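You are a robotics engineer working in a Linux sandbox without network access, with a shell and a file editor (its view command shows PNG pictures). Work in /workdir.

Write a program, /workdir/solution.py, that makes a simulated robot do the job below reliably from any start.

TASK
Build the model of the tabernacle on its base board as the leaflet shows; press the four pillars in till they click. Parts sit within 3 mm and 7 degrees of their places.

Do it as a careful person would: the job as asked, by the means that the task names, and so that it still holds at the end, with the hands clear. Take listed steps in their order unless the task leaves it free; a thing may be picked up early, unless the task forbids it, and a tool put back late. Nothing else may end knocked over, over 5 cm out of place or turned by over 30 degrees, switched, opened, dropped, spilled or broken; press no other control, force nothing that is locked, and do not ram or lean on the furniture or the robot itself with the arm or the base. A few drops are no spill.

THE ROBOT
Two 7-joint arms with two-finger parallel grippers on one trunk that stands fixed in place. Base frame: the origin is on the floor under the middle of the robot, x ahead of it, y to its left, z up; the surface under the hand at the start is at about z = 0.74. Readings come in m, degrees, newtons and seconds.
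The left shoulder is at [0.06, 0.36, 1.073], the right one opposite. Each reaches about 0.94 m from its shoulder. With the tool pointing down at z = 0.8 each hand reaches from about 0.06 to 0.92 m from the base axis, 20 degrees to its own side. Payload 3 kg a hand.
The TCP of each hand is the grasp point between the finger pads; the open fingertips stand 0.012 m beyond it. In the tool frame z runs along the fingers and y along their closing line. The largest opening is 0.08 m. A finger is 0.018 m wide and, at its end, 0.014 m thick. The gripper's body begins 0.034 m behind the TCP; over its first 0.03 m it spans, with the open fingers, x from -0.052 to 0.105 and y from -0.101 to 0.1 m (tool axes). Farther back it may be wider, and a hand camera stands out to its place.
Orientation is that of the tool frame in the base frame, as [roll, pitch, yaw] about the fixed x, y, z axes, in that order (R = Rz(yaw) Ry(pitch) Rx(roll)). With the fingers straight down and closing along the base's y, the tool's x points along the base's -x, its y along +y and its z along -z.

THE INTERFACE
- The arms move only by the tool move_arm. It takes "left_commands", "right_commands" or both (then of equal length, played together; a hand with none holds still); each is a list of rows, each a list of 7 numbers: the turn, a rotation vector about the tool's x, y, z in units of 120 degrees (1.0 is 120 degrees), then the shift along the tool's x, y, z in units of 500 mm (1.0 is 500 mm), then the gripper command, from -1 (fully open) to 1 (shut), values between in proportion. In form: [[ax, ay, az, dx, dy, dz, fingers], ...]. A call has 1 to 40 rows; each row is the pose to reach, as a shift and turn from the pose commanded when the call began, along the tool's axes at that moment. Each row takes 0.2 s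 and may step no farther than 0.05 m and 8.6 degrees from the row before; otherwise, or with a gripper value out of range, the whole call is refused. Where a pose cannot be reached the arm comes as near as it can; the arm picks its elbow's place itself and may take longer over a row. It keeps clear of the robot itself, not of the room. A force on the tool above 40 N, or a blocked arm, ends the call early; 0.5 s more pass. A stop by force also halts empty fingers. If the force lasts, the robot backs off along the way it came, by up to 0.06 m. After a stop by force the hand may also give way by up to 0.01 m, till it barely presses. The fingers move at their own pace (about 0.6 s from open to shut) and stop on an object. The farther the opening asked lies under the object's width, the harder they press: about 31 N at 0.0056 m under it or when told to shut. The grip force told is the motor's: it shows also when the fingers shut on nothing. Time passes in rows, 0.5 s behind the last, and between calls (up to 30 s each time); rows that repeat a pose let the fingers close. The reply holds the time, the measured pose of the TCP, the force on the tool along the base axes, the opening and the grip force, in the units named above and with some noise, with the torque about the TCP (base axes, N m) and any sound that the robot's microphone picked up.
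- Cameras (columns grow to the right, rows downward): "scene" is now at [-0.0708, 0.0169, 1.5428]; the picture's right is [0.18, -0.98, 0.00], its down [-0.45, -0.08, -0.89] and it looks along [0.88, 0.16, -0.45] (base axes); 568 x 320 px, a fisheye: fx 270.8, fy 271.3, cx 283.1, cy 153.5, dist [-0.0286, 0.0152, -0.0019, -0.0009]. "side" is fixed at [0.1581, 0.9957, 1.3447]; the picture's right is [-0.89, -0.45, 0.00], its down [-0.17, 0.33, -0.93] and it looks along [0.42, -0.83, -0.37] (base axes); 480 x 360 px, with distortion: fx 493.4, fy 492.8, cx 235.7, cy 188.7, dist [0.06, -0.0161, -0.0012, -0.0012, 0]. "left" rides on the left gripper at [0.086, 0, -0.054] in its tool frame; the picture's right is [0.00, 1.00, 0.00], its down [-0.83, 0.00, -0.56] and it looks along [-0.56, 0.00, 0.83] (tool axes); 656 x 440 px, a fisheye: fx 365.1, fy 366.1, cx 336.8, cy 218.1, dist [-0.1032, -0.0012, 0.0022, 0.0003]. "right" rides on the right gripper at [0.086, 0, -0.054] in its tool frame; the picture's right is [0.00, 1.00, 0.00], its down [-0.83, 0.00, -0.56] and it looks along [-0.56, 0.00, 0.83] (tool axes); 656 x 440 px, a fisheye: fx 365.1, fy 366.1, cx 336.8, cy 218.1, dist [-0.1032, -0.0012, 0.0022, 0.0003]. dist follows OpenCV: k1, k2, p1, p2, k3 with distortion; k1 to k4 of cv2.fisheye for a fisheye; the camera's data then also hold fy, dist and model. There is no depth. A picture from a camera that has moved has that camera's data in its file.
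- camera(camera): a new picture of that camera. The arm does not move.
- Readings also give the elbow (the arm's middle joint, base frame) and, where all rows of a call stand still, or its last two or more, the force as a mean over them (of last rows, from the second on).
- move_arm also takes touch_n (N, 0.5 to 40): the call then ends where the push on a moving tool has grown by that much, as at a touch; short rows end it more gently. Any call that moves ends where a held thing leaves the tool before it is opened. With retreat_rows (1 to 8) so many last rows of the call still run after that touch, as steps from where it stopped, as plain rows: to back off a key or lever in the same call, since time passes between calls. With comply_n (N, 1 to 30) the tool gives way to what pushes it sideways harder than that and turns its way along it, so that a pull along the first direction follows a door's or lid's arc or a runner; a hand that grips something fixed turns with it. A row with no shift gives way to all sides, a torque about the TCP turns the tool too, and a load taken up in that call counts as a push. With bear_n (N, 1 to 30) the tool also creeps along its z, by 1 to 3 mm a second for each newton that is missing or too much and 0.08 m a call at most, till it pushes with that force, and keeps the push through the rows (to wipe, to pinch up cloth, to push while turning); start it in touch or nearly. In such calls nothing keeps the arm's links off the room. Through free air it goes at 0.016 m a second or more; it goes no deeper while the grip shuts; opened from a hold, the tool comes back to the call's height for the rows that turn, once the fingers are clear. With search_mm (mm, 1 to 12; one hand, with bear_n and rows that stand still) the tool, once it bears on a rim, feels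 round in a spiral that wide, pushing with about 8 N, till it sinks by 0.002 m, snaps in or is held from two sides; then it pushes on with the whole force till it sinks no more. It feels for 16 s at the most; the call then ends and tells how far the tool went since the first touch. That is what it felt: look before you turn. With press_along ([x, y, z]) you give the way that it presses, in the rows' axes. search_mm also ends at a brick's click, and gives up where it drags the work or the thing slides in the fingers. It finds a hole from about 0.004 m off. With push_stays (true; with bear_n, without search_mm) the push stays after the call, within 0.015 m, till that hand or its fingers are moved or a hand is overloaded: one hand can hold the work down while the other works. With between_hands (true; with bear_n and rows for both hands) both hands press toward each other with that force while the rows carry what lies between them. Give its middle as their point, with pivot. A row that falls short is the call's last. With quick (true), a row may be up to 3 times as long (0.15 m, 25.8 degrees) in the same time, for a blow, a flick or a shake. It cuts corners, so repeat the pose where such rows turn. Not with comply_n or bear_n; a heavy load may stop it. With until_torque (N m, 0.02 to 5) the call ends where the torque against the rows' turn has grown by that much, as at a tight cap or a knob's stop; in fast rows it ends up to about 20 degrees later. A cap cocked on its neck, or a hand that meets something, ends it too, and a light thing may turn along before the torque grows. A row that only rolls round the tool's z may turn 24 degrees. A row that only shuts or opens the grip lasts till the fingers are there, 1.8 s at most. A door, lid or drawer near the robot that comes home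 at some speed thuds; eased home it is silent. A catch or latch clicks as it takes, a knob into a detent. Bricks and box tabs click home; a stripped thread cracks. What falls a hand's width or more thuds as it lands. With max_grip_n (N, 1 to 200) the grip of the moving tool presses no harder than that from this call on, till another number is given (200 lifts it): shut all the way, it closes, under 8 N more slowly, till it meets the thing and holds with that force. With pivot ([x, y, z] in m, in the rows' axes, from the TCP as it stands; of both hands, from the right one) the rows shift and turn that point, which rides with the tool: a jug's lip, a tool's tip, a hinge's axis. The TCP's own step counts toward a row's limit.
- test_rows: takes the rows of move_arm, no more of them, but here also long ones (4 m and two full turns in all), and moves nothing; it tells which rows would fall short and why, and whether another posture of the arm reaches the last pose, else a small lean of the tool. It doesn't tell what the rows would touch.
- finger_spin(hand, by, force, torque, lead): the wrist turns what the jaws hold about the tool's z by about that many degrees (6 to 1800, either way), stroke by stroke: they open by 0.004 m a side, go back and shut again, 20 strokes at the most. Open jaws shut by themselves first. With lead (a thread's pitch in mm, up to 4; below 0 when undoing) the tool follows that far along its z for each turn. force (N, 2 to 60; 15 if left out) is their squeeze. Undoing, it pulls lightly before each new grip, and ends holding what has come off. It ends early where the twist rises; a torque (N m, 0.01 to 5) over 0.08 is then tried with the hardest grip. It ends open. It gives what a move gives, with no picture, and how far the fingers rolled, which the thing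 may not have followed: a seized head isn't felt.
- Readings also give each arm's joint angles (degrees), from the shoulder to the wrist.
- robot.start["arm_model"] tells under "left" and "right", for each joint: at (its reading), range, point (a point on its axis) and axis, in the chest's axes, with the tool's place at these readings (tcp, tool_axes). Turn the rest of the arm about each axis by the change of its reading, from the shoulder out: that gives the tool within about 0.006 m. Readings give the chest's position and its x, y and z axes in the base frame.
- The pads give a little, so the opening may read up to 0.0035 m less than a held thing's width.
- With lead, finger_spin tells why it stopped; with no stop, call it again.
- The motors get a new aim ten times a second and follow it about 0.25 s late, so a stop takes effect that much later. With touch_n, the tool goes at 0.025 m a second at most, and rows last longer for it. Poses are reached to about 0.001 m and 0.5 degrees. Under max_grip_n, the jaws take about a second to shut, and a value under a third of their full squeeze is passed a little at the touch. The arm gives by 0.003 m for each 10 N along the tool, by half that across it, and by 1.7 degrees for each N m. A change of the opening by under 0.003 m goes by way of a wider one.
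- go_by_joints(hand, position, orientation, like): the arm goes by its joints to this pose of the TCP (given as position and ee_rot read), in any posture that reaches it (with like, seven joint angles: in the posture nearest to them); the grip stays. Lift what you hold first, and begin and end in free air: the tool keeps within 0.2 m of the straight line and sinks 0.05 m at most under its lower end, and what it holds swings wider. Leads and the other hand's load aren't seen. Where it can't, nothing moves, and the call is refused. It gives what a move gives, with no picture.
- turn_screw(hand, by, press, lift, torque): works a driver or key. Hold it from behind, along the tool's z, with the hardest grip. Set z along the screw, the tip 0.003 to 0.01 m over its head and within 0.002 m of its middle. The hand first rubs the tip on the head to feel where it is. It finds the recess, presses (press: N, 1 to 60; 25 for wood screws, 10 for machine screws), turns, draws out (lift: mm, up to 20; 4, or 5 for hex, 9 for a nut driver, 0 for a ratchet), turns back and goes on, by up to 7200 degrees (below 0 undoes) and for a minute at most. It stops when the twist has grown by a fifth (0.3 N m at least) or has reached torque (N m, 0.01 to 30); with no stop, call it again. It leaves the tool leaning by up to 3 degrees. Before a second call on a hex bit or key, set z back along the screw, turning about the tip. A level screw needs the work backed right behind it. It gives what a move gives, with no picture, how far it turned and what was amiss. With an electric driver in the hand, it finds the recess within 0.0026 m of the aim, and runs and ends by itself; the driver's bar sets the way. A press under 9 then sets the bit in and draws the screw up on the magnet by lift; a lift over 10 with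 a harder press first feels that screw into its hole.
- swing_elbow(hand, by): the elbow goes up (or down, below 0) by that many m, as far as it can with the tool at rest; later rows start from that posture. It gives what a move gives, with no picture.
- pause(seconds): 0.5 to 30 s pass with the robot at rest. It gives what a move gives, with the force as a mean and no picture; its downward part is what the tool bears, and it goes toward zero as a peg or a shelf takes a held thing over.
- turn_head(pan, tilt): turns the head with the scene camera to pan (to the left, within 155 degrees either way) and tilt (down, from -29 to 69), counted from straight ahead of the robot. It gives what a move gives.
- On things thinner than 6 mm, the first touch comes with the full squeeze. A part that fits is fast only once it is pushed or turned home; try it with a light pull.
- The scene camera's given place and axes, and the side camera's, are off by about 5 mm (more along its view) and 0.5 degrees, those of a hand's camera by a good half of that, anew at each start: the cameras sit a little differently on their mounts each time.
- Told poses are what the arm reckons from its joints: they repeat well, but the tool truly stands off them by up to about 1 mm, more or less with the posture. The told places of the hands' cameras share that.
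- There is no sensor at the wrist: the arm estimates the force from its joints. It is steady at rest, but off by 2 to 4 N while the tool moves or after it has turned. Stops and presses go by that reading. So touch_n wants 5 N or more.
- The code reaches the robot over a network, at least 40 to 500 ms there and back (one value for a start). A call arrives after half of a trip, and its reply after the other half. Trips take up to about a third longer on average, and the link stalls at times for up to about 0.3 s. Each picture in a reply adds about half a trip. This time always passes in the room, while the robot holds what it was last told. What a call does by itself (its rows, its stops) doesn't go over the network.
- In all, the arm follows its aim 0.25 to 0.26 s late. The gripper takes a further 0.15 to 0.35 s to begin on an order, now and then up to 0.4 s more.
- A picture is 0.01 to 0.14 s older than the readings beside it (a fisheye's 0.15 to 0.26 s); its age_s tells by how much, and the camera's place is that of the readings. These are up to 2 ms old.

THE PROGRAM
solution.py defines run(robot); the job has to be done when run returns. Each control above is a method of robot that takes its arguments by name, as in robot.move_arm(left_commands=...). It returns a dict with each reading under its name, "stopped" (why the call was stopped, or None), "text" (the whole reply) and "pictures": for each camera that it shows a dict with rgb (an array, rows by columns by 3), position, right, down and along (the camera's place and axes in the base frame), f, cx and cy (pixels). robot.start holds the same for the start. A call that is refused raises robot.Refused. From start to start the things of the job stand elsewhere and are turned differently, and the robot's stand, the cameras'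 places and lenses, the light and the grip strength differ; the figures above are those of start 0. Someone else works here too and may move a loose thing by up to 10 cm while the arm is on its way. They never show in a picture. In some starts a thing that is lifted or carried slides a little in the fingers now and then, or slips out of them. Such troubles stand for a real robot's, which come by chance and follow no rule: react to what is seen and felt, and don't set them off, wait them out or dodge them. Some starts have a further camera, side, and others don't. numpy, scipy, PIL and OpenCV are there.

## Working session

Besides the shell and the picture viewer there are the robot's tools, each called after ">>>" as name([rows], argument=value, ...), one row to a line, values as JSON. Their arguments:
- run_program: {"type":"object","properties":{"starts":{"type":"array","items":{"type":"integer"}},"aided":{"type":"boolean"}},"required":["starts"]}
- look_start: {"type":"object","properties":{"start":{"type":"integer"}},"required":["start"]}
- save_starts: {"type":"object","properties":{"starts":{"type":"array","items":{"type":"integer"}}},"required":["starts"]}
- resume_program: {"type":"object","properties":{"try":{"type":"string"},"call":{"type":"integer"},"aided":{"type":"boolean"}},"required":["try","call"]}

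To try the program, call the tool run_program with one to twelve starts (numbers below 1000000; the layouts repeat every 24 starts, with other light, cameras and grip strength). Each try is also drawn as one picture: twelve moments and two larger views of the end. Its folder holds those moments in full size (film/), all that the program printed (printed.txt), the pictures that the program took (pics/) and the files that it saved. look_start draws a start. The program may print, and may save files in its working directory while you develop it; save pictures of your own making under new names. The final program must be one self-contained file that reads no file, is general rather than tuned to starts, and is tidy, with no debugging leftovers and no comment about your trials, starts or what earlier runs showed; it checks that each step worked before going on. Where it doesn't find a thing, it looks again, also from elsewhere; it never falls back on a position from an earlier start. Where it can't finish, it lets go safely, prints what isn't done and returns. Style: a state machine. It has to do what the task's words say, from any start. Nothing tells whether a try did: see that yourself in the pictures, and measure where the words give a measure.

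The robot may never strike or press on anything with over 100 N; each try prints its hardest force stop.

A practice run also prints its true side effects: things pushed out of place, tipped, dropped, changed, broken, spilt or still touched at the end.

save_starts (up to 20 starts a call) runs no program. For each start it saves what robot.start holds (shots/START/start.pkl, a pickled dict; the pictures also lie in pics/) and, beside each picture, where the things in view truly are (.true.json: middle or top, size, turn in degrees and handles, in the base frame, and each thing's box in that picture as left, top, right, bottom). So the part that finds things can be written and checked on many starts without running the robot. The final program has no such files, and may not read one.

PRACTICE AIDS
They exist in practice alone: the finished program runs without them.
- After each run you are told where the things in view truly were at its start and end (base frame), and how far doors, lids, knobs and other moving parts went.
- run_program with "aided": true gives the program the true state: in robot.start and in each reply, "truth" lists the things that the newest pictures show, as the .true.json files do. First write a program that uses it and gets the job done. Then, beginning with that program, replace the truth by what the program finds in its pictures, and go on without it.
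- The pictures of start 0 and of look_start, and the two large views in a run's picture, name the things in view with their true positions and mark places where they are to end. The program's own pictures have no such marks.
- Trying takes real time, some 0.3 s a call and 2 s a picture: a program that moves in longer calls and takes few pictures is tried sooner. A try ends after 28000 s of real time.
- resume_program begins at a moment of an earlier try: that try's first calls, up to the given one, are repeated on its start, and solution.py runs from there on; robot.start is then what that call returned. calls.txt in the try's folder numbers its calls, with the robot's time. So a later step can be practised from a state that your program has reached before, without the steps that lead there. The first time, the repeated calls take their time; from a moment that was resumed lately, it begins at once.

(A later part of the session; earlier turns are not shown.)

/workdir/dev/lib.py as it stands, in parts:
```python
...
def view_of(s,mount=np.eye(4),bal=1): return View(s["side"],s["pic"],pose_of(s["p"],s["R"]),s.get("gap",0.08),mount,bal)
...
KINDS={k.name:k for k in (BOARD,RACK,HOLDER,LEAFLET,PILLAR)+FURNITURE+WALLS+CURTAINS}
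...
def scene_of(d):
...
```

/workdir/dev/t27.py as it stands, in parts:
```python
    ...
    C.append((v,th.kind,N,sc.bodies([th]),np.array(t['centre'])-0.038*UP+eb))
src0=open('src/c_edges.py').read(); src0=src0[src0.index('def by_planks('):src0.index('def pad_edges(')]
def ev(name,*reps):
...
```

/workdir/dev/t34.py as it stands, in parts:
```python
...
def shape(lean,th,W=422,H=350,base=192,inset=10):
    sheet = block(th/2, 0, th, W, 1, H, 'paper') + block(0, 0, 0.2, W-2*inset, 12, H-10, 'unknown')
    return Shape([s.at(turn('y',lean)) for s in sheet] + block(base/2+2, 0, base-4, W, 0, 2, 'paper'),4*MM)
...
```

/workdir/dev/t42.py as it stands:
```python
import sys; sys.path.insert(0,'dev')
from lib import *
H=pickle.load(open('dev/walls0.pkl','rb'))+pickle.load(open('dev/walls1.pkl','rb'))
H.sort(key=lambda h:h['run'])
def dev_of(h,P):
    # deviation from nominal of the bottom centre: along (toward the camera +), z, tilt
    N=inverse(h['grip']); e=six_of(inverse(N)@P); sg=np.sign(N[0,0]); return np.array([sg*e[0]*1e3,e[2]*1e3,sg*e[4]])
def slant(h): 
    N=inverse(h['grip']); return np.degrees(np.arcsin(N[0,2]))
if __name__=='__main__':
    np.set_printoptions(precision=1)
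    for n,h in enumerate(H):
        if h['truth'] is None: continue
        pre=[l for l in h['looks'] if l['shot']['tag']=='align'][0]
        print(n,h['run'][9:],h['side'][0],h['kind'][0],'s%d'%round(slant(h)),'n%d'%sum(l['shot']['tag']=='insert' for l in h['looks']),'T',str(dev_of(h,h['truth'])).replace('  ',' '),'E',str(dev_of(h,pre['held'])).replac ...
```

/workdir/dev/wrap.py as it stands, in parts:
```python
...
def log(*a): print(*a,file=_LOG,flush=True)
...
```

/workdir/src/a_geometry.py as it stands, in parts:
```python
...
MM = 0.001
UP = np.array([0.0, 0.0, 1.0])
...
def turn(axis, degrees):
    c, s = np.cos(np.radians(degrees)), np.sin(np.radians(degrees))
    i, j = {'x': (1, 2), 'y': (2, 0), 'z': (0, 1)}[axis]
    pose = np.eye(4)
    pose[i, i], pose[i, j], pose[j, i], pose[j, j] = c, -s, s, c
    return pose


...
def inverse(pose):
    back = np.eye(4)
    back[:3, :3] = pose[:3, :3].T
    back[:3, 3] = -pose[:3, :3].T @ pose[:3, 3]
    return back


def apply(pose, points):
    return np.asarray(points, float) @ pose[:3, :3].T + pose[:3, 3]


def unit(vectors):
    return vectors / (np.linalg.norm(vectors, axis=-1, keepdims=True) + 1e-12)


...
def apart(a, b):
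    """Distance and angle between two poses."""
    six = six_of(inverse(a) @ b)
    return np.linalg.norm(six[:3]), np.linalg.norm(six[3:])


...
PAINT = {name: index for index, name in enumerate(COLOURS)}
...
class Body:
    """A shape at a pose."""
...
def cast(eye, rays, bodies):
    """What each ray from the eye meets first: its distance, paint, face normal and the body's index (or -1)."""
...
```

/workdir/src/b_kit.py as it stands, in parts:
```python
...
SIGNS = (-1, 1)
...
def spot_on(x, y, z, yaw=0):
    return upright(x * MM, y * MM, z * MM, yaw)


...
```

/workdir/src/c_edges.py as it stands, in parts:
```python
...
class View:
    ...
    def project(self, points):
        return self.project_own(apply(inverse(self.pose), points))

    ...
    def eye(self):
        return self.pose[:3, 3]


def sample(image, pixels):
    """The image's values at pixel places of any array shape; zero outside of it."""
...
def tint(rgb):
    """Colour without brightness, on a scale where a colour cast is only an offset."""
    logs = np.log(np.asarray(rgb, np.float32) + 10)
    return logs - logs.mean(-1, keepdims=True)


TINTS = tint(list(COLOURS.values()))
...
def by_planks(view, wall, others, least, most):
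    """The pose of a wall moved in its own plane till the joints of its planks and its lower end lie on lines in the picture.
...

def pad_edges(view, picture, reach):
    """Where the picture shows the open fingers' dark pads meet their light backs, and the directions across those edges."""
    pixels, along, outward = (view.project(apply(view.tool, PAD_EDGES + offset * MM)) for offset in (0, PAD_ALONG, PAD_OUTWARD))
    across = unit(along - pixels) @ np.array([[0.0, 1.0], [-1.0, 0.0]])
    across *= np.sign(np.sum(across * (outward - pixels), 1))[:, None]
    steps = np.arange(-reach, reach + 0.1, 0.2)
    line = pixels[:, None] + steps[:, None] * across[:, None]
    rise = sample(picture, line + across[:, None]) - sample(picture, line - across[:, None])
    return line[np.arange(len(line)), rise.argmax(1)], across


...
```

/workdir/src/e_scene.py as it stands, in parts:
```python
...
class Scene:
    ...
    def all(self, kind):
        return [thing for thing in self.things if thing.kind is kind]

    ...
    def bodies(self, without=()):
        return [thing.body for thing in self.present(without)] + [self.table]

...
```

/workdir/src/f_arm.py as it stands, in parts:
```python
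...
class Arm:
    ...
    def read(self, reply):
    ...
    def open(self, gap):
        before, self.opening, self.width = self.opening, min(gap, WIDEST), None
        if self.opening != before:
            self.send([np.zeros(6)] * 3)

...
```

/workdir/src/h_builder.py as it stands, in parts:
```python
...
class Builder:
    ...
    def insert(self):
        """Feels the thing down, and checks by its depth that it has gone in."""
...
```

```bash
cd /workdir; export OMP_NUM_THREADS=1 OPENBLAS_NUM_THREADS=1; grep -n "COLOURS" -A8 src/a_geometry.py | head -30; grep -n "^def cast" -A28 src/a_geometry.py; cat > dev/t43.py <<'E'
import sys; sys.path.insert(0,'dev')
from t42 import *
def by_planks2(view, wall, others, inertia):
    logs = np.log(cv2.GaussianBlur(view.rgb, (0, 0), 0.7) + 20)
    slopes = np.linalg.norm(np.dstack([cv2.Sobel(logs, -1, k, 1 - k) / 8 for k in (0, 1)]), axis=2)
    lines = cv2.GaussianBlur(slopes, (0, 0), 1.3)
    gold = np.clip(np.float32(tint(view.rgb) @ unit(TINTS[PAINT['gold']]) - G0) / G1, 0, 1)
    (half, _, top), eye = wall.shape.high / MM, apply(inverse(wall.pose), view.eye) / MM
    outward = np.array([np.sign(eye[0]), 0, 0])
    def at(image, points):
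        return sample(image, view.project(apply(wall.pose, points * MM)))
    corner = max([outward * (half - 0.2) + 10 * UP, outward * (half - 4.4)], key=lambda point: outward @ unit(point - eye))
    marks = np.r_[np.linspace(-half, half, round(half / 6.25) + 1).clip(0.8 - half)[:, None] * outward + top * UP, [corner]]
    sights = apply(wall.pose, (marks[:, None] + np.outer((-3, 0, 3, 7), outward)) * MM).reshape(-1, 3) - view.eye
    depth, paint = cast(view.eye, unit(sights), others)[:2]
    weights = 1.0 * (depth > np.linalg.norm(sights, axis=1)).reshape(-1, 4).all(1)
    weights[-1] *= 4 * (outward @ eye > half + 5 and PAINT['gold'] not in paint[-4:])
    x, _, z = marks.T
    along, drop, tilt = (a.reshape(-1, 1) for a in np.meshgrid(np.linspace(-6, 6, 61), np.linspace(-4, 18, 89), np.linspace(-4, 4, 17)))
    points = np.stack([x + along + np.radians(tilt) * (z - top+PIV), 0 * x * drop, z - drop - np.radians(tilt) * x], -1)
    plain = np.percentile(at(lines, np.linspace(marks[0], marks[-2], 200)), 40) + 0.002
    seen = np.log(np.clip(at(lines, points) / plain, 1, CAP))
    seen[:, -1] *= at(gold, points[:, -1] - 1.3 * outward) * (1 - at(gold, points[:, -1] + 1.3 * outward))
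    odd = 0.6 * np.log(1 + (along / 1.2) ** 2 + (drop / 0.6) ** 2) + 0.8 * np.log(1 + (tilt / 0.6) ** 2)
    sc=seen @ weights - odd[:, 0]
    best = np.argmax(sc - inertia * (odd[:, 0] > 1e-6))
    change = spot_on(along[best, 0], 0, top-PIV - drop[best, 0]) @ turn('y', tilt[best, 0]) @ spot_on(0, 0, PIV-top)
    return wall.pose @ change, (seen[best] > 0.5) @ weights / (weights.sum() + 1), weights[-1], sc.max()-sc[odd[:,0].argmin()],seen[best,-1]
G0,G1,PIV,CAP=0.45,0.35,15,12
if __name__=='__main__':
    np.set_printoptions(precision=1); res={}
    for n,h in list(enumerate(H))[int(sys.argv[1])::2]:
        if not h['run'].startswith(sys.argv[2]): continue
        kind=KINDS[h['kind']]; taken=inverse(h['grip']); first=True
        out='%d %s %s%s s%d T%s'%(n,h['run'][9:],h['side'][0],h['kind'][0],round(slant(h)),'' if h['truth'] is None else dev_of(h,h['truth']))
        for l in h['looks'][1:7]:
            v=view_of(l['shot'],l['mount'],l['bal']); sc=scene_of(l['state'])
            P,share,wc,gain,cs=by_planks2(v,Body(kind.shape,v.tool@taken),sc.bodies(),0 if first else 3); first=False
            new=inverse(v.tool)@P; ch=apart(new,taken)[0]>1e-5 or apart(new,taken)[1]>0.01
            out+=' %s%s'%(l['shot']['tag'][0],'*' if wc else '')+('%s q%.1f g%.0f c%.1f'%(dev_of(h,new),share,gain,cs) if ch else '=%.0f'%gain)
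            if share>0.45: taken=new
        print(out.replace('  ',' ').replace('[ ','[').replace(' ]',']').replace('-0. ','0 ').replace('0. ','0 ').replace('-0.]','0]').replace('0.]','0]'),flush=True)
E
(python3 dev/t43.py 0 032 > /tmp/a & python3 dev/t43.py 1 032 > /tmp/b; wait); sort -n /tmp/a /tmp/b
```

```text
83:COLOURS = {
84-    'unknown': (120, 120, 120), 'table': (85, 99, 114), 'wood': (176, 154, 110), 'recess': (132, 115, 83),
85-    'silver': (175, 174, 165), 'hole': (48, 45, 39), 'gold': (160, 124, 34), 'bronze': (135, 77, 37),
86-    'flame': (215, 92, 33), 'water': (70, 137, 182), 'bread': (196, 178, 132), 'grey': (112, 108, 97),
87-    'coal': (60, 46, 39), 'red': (165, 58, 58), 'purple': (98, 70, 130), 'paper': (195, 191, 177),
88-    'warm table': (85, 92, 99), 'hidden': (120, 120, 120)}
89:PAINT = {name: index for index, name in enumerate(COLOURS)}
90-
91-
92-class Solid:
93-    """A convex body between two rings of corners, given in mm; its side edges may be those of a round surface."""
94-
95-    def __init__(self, lower, upper, paint, rounded=False):
96-        lower, upper = np.asarray(lower, float) * MM, np.asarray(upper, float) * MM
97-        self.lower, self.upper, self.paint, self.rounded = lower, upper, PAINT[paint], rounded
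206:def cast(eye, rays, bodies):
207-    """What each ray from the eye meets first: its distance, paint, face normal and the body's index (or -1)."""
208-    depth, paint = np.full(len(rays), np.inf), np.zeros(len(rays), int)
209-    normal, owner = np.zeros((len(rays), 3)), np.full(len(rays), -1)
210-    for number, body in enumerate(bodies):
211-        shape, start = body.shape, apply(inverse(body.pose), eye)
212-        own = rays @ body.pose[:3, :3]
213-        sight = shape.centre - start
214-        near = np.flatnonzero(sight @ sight - np.maximum(own @ sight, 0) ** 2 < shape.radius ** 2)
215-        if not len(near):
216-            continue
217-        sights = shape.centres - start
218-        close = np.sum(sights ** 2, 1) - np.maximum(own[near] @ sights.T, 0) ** 2 < shape.radii ** 2
219-        for index in np.flatnonzero(close.any(0)):
220-            solid, some = shape.solids[index], near[close[:, index]]
221-            slope = own[some] @ solid.normals.T
222-            reach = (solid.offsets - solid.normals @ start) / np.where(slope == 0, 1e-12, slope)
223-            entries = np.where(slope < 0, reach, -np.inf)
224-            enter, leave = entries.max(1), np.where(slope >= 0, reach, np.inf).min(1)
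225-            hit = (enter < leave) & (enter > 0) & (enter < depth[some])
226-            some = some[hit]
227-            depth[some], paint[some], owner[some] = enter[hit], solid.paint, number
228-            normal[some] = solid.normals[entries[hit].argmax(1)] @ body.pose[:3, :3].T
229-    return depth, paint, normal, owner
230-
231-
232-# ---------------------------------------------------------------- clearance
233-
234-class Boxes:
45 120 ls s-5 T[-0.8 -0.8 -0.3] l*[-0.4 0  0] q0.8 g4 c2.4 c*=1 a*=1 i=0
46 120 rl s0 T[0.2 -0.8 0] l*[0 -0.3 0] q0.5 g1 c0.0 c*=0 a=1 i=1
47 120 le s0 T[-1.4 -1.1 0.7] l*[-0.9 -0.2 0.5] q0.6 g1 c1.0 c*=0 a*=0 i=0
48 120 ls s0 T[0.4 -0.3 0] l*[-0.2 0 0] q0.8 g0 c1.2 c*=0 a*=1 i=0
49 120 ll s0 T[-0.1 -1.4 0] l*[0.4 0 0] q0.5 g2 c0.3 c*=1 a=0 i=1 a=0 i=0
50 121 rs s-5 T[-0.5 2.  0.2] l*[-0.4 2.  0] q0.8 g11 c1.8 c*=0 a=1 i=0
51 121 rl s0 T[1. -1.3 -0.5] l*[1.1 -0.5 -0.5] q0.6 g4 c0.0 c*=1 a=1 i=0
52 121 le s0 T[-1.6 -0.1 -0.2] l*[-1.2 0  0] q0.8 g7 c1.4 c*=0 a*=0 i=0
53 121 ls s0 T[-0.1 0.3 0.2] l*[-0.8 0.5 0] q0.9 g6 c2.0 c*=1 a*[-0.4 0.5 0] q0.9 g4 c2.5 i=0
54 121 ll s-5 T[0.3 -1. -0.1] l*[0.4 0 0] q0.8 g1 c0.6 c*=0 a=0 i=0
55 122 rs s-15 T[0.6 -0.7 -0.1] l*[-0.2 -0.3 0] q0.7 g0 c1.5 c*=0 a=0 i=0
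56 122 rl s10 T[-2.3 -1.5 0.8] c*[-1.5 -0.7 0.5] q0.7 g4 c1.2 a=1 i=0
57 122 re s-5 T[0.8 0.3 -0.1] l*[0  0.2 0] q0.8 g1 c1.9 c*=0 a*=0 i=0
58 122 ls s-15 T l*[-1.5 -0.2 0.5] q0.8 g6 c2.4 c=0 a*=0 a*=0 a*=0 i*=1
59 123 ls s20 T[0.4 -1.6 0] l*[0.8 -0.5 0] q0.5 g5 c0.0 c*=0 a=0 i=0
60 123 rl s-20 T[9.6 -4.5 -7.5] l*[5.  4.1 -4.] q0.9 g8 c1.6 c*=1 a=0 i=0 a=0 a=0
61 123 le s0 T[-2.6 -0.5 0.6] l*[-2.9 -0.2 0.5] q0.9 g12 c2.4 c*=0 a*=0 i=0
62 123 ls s0 T[0.1 0.7 0] l*[-1.2 0.7 0] q0.9 g11 c2.5 c*=1 a*=3 i=0
63 123 ll s-5 T[-0.1 -11.9 0] l*[-0.4 -11.3  0] q0.9 g9 c0.5 c*=0 a=0 i=0
64 123 rl s-5 T[5.1 -2.9 -0.8] c*[-1.7 4. -0.5] q0.7 g9 c2.5 a=0 i=0 a=0 i=1 a=2
65 123 rl s-5 T[0.8 0.4 0.9] l[1.5 0.8 0.5] q0.6 g2 c0.0 c*=1 a=0 i=0
66 124 rs s0 T[0.5 -0.2 -0.1] l*[-0.5 0  0.5] q0.8 g1 c1.6 c*=1 a=0 i=0
67 124 rl s0 T[-0.1 0.6 0.1] l*[-0.2 0.2 0] q0.5 g1 c0.0 c*=0 a=0 i=0
68 124 le s0 T[-1.  0.2 -0.1] l*[-0.8 0.3 0] q0.8 g9 c1.3 c*=0 a*=0 i=0
69 124 ls s0 T[-0.7 -1.1 0.2] l*[-0.9 -0.2 0.5] q0.9 g3 c2.1 c*=0 a*=0 i=0
70 124 ll s-5 T[-0.7 -1.  0.9] l*[0.2 -0.2 0] q0.9 g1 c0.9 c*=0 a=0 i=0 a=0 i=2
71 125 rs s0 T[-0.6 -0.4 0.1] l*[-1.2 -0.2 0] q0.7 g4 c1.7 c*=1 a=0 i=0
72 125 rl s-5 T[0.2 -0.7 0.2] l*[0.7 0 0.5] q0.7 g6 c1.5 c*=0 a=0 i=0
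73 125 re s0 T[-1.2 -2. 0] l*[-1.5 -0.7 0.5] q0.7 g4 c1.2 c*=1 a*=1 i=1
74 125 ls s0 T[0.5 -0.1 -0.1] l*[-0.4 0.3 0] q0.9 g2 c2.0 c*=1 a*=1 i=0
75 125 rl s0 T[0.1 -1.6 0] l*[-0.2 -0.7 0] q0.5 g2 c0.0 c*=1 a=0 i=0
76 126 ls s-5 T[-1.2 -1.9 0.1] l*[-0.3 -0.7 0.5] q0.9 g4 c2.5 c*=0 a*=1 i=0 a*=0 i*=0
77 126 rl s0 T[0 -0.3 0] l*[-0.2 -0.2 0] q0.5 g0 c0.0 c*=0 a=0 i=0
78 126 le s0 T[0.3 -1.5 0.1] l*[0.4 0 0] q0.9 g0 c0.6 c*=0 a*=1 i*=2
79 126 ls s0 T[-0.5 0.5 0] l*[-1.2 0.3 0] q0.9 g9 c1.8 c*=0 a*=0 i=0
80 126 ll s0 T[-0.3 -0.9 0.1] l*[-0.2 0 0] q0.7 g0 c0.0 c*=0 a=0 i=0
81 127 rs s0 T[1.2 0.4 -0.1] l*[0.6 0.2 0] q0.9 g0 c1.6 c*=0 a=0 i=0
82 127 rl s0 T[-0.2 0.5 0] l*[-0.6 0.2 0] q0.5 g3 c0.0 c*=1 a=0 i=0
83 127 re s0 T[0 -0.4 0.2] l*[-0.7 0  0.5] q0.8 g1 c0.9 c*=1 a*[-0.5 0  0.5] q0.8 g3 c2.5 i*=0 a*=0 i*=0
84 127 ls s0 T[0.5 -1. -0.1] l*[0 -0.2 0] q0.9 g0 c1.9 c*=0 a*[0.4 -0.2 0] q0.8 g3 c2.5 i=0
85 127 rl s-5 T[0.9 -1.2 -0.4] l*[0.2 -0.3 0] q0.5 g1 c0.0 c*=2 a=0 i=0
86 128 rs s-5 T[0.8 0.3 -0.2] l*[0.2 0.2 0] q0.9 g0 c2.0 c*=1 a=0 i=0
87 128 rl s0 T[-0.9 -0.1 0.1] l*[-0.8 0  0] q0.5 g3 c0.0 c*=0 a=0 i=0
88 128 le s0 T[-0.6 -0.4 -0.1] l*[-1.  0.2 0] q0.8 g6 c1.4 c*=3 a*[-0.2 0.2 0] q0.8 g7 c2.2 i=0
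89 128 ls s0 T[-0.6 -1.9 0.3] l*[-0.9 -1.  0.5] q0.8 g3 c1.8 c*=0 a*=0 i=0
90 128 ll s-5 T[-0.3 -1.2 0.3] l*[-0.6 -1.2 0] q0.5 g3 c0.4 c*=0 a=0 i=0
91 129 rs s-5 T[0 0 -0.1] l*[-0.4 0 0] q0.9 g2 c1.8 c*=0 a=0 i=0
92 129 rl s0 T[-1.2 -1.5 0.2] l*[-0.2 -0.3 0] q0.5 g0 c0.0 c*=0 a=0 i=1
93 129 re s0 T[0.1 -0.8 0.2] l*[-0.5 -0.2 0.5] q0.8 g1 c1.2 c*=0 a*=1 i*=0
94 129 ls s0 T[-0.5 -1.  0.2] l*[-1.1 -0.2 0.5] q0.9 g2 c2.1 c*[-0.5 0  0.5] q0.9 g7 c2.5 a*=0 i=0
95 129 ll s-5 T[-0.9 -1.  0.8] l*[0.2 -0.5 0] q0.6 g3 c0.3 c*=0 a=0 i=0 a=0 i[-0.3 0  1.] q0.9 g5 c0.0
```

```bash
cd /workdir; export OMP_NUM_THREADS=1 OPENBLAS_NUM_THREADS=1; cat > dev/t44.py <<'E'
import sys; sys.path.insert(0,'dev')
from t43 import *
ims=[]
for n,k in eval(sys.argv[1]):
    h=H[n]; l=h['looks'][k]; kind=KINDS[h['kind']]; v=view_of(l['shot'],l['mount'],l['bal']); sc=scene_of(l['state']); N=inverse(h['grip'])
    P=by_planks2(v,Body(kind.shape,v.tool@N),sc.bodies(),0)[0]
    x0,x1=310,370; im=np.clip(v.rgb[20:440,x0:x1]*2.0,0,255).astype(np.uint8)[...,::-1]; im=np.ascontiguousarray(cv2.resize(im,None,fx=2.5,fy=2.5,interpolation=cv2.INTER_CUBIC))
    half,_,top=kind.shape.high/MM; sg=np.sign(N[0,0])
    for Q,c,dx in ((v.tool@N,(0,255,0),-45),(P,(0,0,255),45)):
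        pts=[(x,0,top) for x in np.linspace(-half,half,round(half/6.25)+1)]+[(sg*(half-k),0,z) for k,z in ((0.2,10),(4.4,0))]
        for p in v.project(apply(Q,np.array(pts)*MM)):
            u=((p-[x0,20]+0.5)*2.5).astype(int); cv2.line(im,(u[0]+dx-12,u[1]),(u[0]+dx+12,u[1]),c,1)
    cv2.putText(im,'%d %s'%(n,l['shot']['tag']),(5,18),0,0.6,(0,255,255),2); ims.append(im)
cv2.imwrite('v/m.png',np.hstack(ims))
E
python3 dev/t44.py "[(46,1),(46,2),(49,1),(49,2),(49,3),(60,0),(60,1),(60,2),(63,0),(63,1)]"
```

```text
(no output)
```

View /workdir/v/m.png

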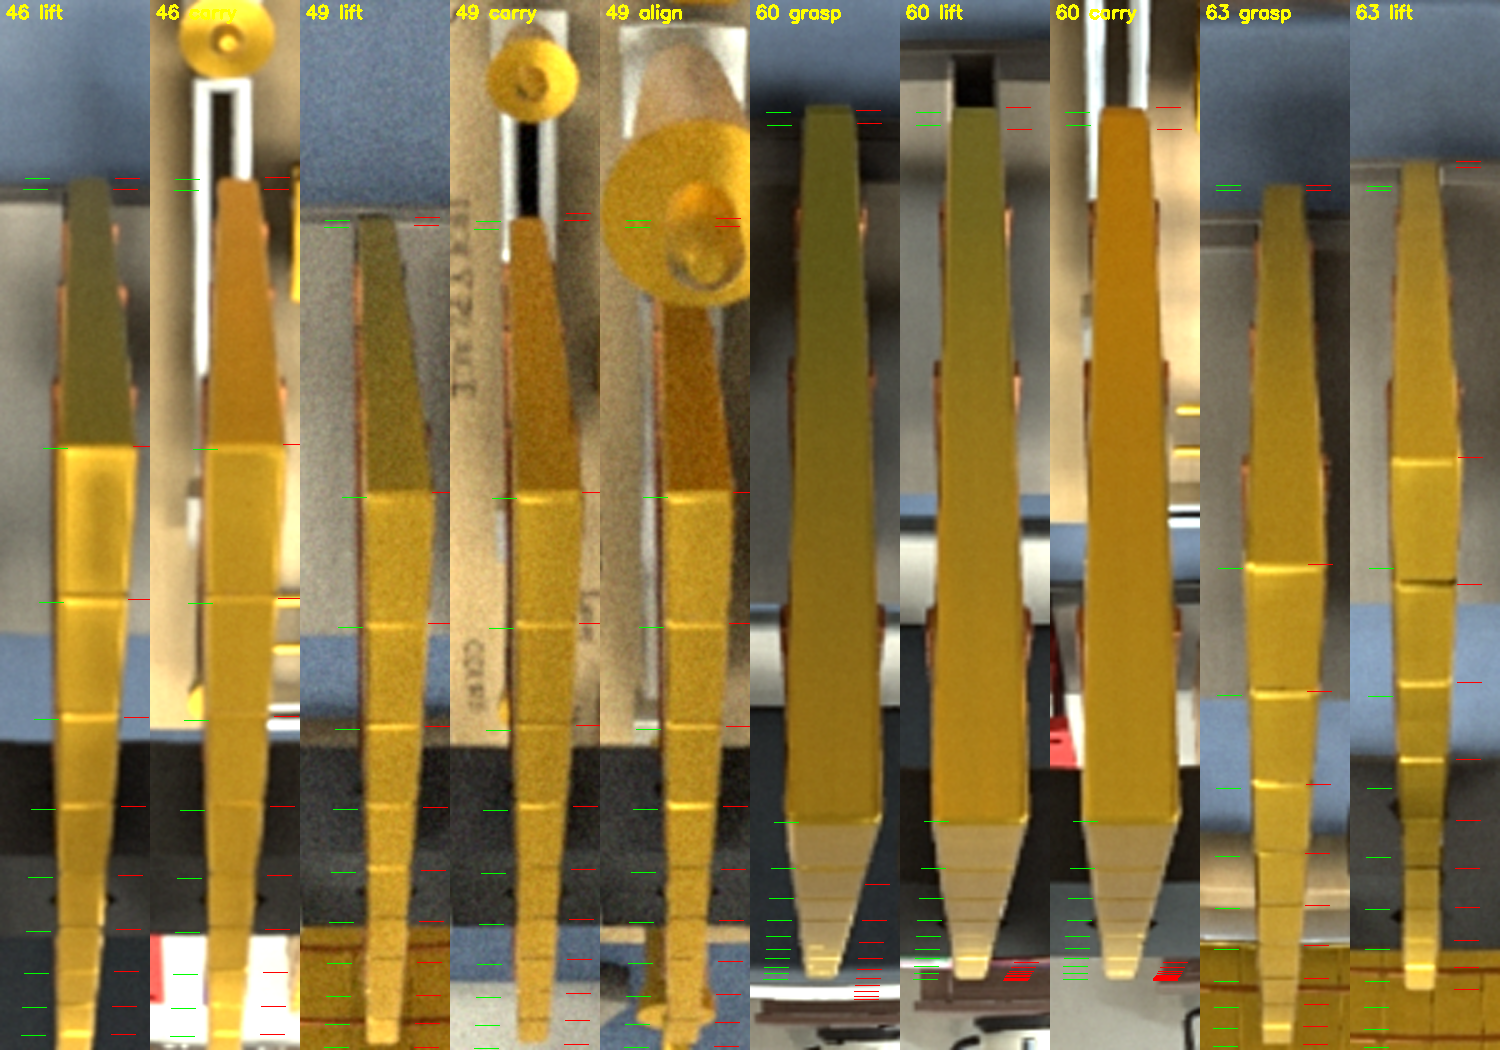

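```bash
cd /workdir; export OMP_NUM_THREADS=1 OPENBLAS_NUM_THREADS=1; python3 - <<'E'
s=open('src/c_edges.py').read()
a=s.index('def by_planks'); b=s.index('def pad_edges')
new='''def by_planks(view, wall, others, inertia):
    """The pose of a wall, seen edge on, at which the joints of its planks and its lower corner lie on lines in the picture.

    The wall is only moved in its own plane, and only if that explains the picture better by more than the inertia.
    """
    def at(image, points):
        return sample(image, view.project(apply(wall.pose, points * MM)))

    (half, _, top), eye = wall.shape.high / MM, apply(inverse(wall.pose), view.eye) / MM
    outward = np.array([np.sign(eye[0]), 0, 0])
    corner = max([outward * (half - 0.2) + 10 * UP, outward * (half - 4.4)], key=lambda point: outward @ unit(point - eye))
    marks = np.r_[np.linspace(-half, half, round(half / 6.25) + 1).clip(0.8 - half)[:, None] * outward + top * UP, [corner]]
    sights = apply(wall.pose, (marks[:, None] + np.outer((-3, 0, 3, 7), outward)) * MM).reshape(-1, 3) - view.eye
    depth, paint = cast(view.eye, unit(sights), others)[:2]
    weights = 1.0 * (depth > np.linalg.norm(sights, axis=1)).reshape(-1, 4).all(1)
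    weights[-1] *= 4 * (outward @ eye > half + 5 and PAINT['gold'] not in paint[-4:])

    along, drop, tilt = (a.reshape(-1, 1) for a in np.mgrid[-6:6:61j, -4:18:89j, -4:4:17j])
    (x, _, z), pivot = marks.T, top - 15
    points = np.stack([x + along + np.radians(tilt) * (z - pivot), 0 * x * drop, z - drop - np.radians(tilt) * x], -1)
    logs = np.log(cv2.GaussianBlur(view.rgb, (0, 0), 0.7) + 20)
    slopes = np.linalg.norm(np.dstack([cv2.Sobel(logs, -1, k, 1 - k) / 8 for k in (0, 1)]), axis=2)
    lines = cv2.GaussianBlur(slopes, (0, 0), 1.3)
    plain = np.percentile(at(lines, np.linspace(marks[0], marks[-2], 200)), 40) + 0.002
    between = np.minimum(*(at(lines, points + side * 6 * outward) for side in SIGNS))
    seen = np.log(np.clip(at(lines, points) / np.maximum(between, plain), 1, 12))
    gold = np.float32(tint(view.rgb) @ TINTS[PAINT['gold']])
    level = max(0.2, np.median(at(gold, outward * half + np.outer(range(18, 40), UP))))
    inside, outside = (np.clip(2.5 * at(gold, points[:, -1] + side * 1.3 * outward) / level - 0.9, 0, 1) for side in SIGNS)
    seen[:, -1] *= inside * (1 - outside)

    odd = (0.6 * np.log(1 + (along / 1.2) ** 2 + (drop / 0.6) ** 2) + 0.8 * np.log(1 + (tilt / 0.6) ** 2)).ravel()
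    best = np.argmax(seen @ weights - odd - inertia * (odd > 1e-6))
    if (seen[best] > 0.5) @ weights < 0.45 * (weights.sum() + 1):
        return wall.pose
    return wall.pose @ spot_on(along[best, 0], 0, pivot - drop[best, 0]) @ turn('y', tilt[best, 0]) @ spot_on(0, 0, -pivot)


'''
open('src/c_edges.py','w').write(s[:a]+new+s[b:])
E
cat > dev/t45.py <<'E'
import sys; sys.path.insert(0,'dev')
from t42 import *
np.set_printoptions(precision=1)
for n,h in list(enumerate(H))[int(sys.argv[1])::2]:
    kind=KINDS[h['kind']]; taken=inverse(h['grip']); first=True; pre=None
    out='%d %s %s%s s%d T%s'%(n,h['run'][9:],h['side'][0],h['kind'][0],round(slant(h)),'' if h['truth'] is None else dev_of(h,h['truth'])); nch=0
    for l in h['looks'][1:]:
        v=view_of(l['shot'],l['mount'],l['bal']); sc=scene_of(l['state'])
        if l['shot']['tag']=='insert' and pre is None: pre=taken
        P=by_planks(v,Body(kind.shape,v.tool@taken),sc.bodies(),0 if first else 3)
        new=inverse(v.tool)@P; ch=apart(new,taken)[0]>1e-5 or apart(new,taken)[1]>0.01; nch+=ch and not first; first=False
        out+=' %s'%l['shot']['tag'][0]+(str(dev_of(h,new)) if ch else '')
        taken=new
    err=np.zeros(3) if h['truth'] is None else dev_of(h,pre)-dev_of(h,h['truth'])
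    print('%.2f %d'%(err[0],nch),out.replace('  ',' ').replace('[ ','[').replace(' ]',']').replace('-0. ','0 ').replace('0. ','0 ').replace('-0.]','0]').replace('0.]','0]'),flush=True)
E
(python3 dev/t45.py 0 > /tmp/a & python3 dev/t45.py 1 > /tmp/b; wait); cat /tmp/a /tmp/b | sort -n -k3 | awk '$2>0 || $1>0.75 || $1<-0.75'; cat /tmp/a /tmp/b | awk '$1<3 && $1>-3{s+=$1;q+=$1*$1;n++}END{print s/n,sqrt(q/n),n}'
```

```text
-0.82 0 0 107 ls s-5 T[0.4 0.4 -0.2] c[-0.4 0.2 0] a i
0.78 0 8 109 ls s0 T[-0.4 -1.5 0.4] c[0.4 -0.5 0] a a i
1.41 0 12 110 le s0 T[-2.6 -1.1 0.3] c[-1.2 0 0] a i
1.44 0 14 110 ll s-5 T[-1.4 -1.1 1.4] c[0.1 -0.5 0.5] a i a i a i a i a i
1.34 0 34 115 ll s-5 T[-1.5 -1.  1.] c[-0.1 0  0.5] a i a i a i a i a i
1.45 0 36 116 rl s0 T[-0.7 -0.6 0.1] c[0.7 -0.2 -0.5] a i
1.49 0 42 117 le s0 T[-1.5 -0.2 0.3] c[0  0.5 0] a i
0.79 0 45 120 ls s-5 T[-0.8 -0.8 -0.3] l[0  0.2 0] c a i
1.60 0 47 120 le s0 T[-1.4 -1.1 0.7] l[0.2 0 0] c a i
-1.25 0 55 122 rs s-15 T[0.6 -0.7 -0.1] l[-0.6 -0.8 0] c a i
0.80 0 56 122 rl s10 T[-2.3 -1.5 0.8] c[-1.5 -0.7 0.5] a i
-0.76 0 57 122 re s-5 T[0.8 0.3 -0.1] l[0  0.2 0] c a i
0.00 1 58 122 ls s-15 T l[-1.9 -0.7 0.5] c a a a i a a a i a[-1.9 1.  0.5]
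-8.62 0 60 123 rl s-20 T[9.6 -4.5 -7.5] l[1. 0.5 0] c a i a a i a a a i
-1.32 0 62 123 ls s0 T[0.1 0.7 0] l[-1.2 0.5 0] c a i
-8.88 0 64 123 rl s-5 T[5.1 -2.9 -0.8] c[-3.8 -2.5 0] a i a i a i a i a i
0.99 0 72 125 rl s-5 T[0.2 -0.7 0.2] l[1.2 -0.2 0] c a i
0.84 0 75 125 rl s0 T[0.1 -1.6 0] l[0.9 -0.5 -0.5] c a i
0.67 1 76 126 ls s-5 T[-1.2 -1.9 0.1] l[0.6 -0.8 0] c a[-0.5 -0.7 0.5] i a i a i
1.10 1 95 129 ll s-5 T[-0.9 -1.  0.8] l[0.2 -0.5 0] c a i a i[-0.3 0  1.] a i
0.162234 0.594803 94
```

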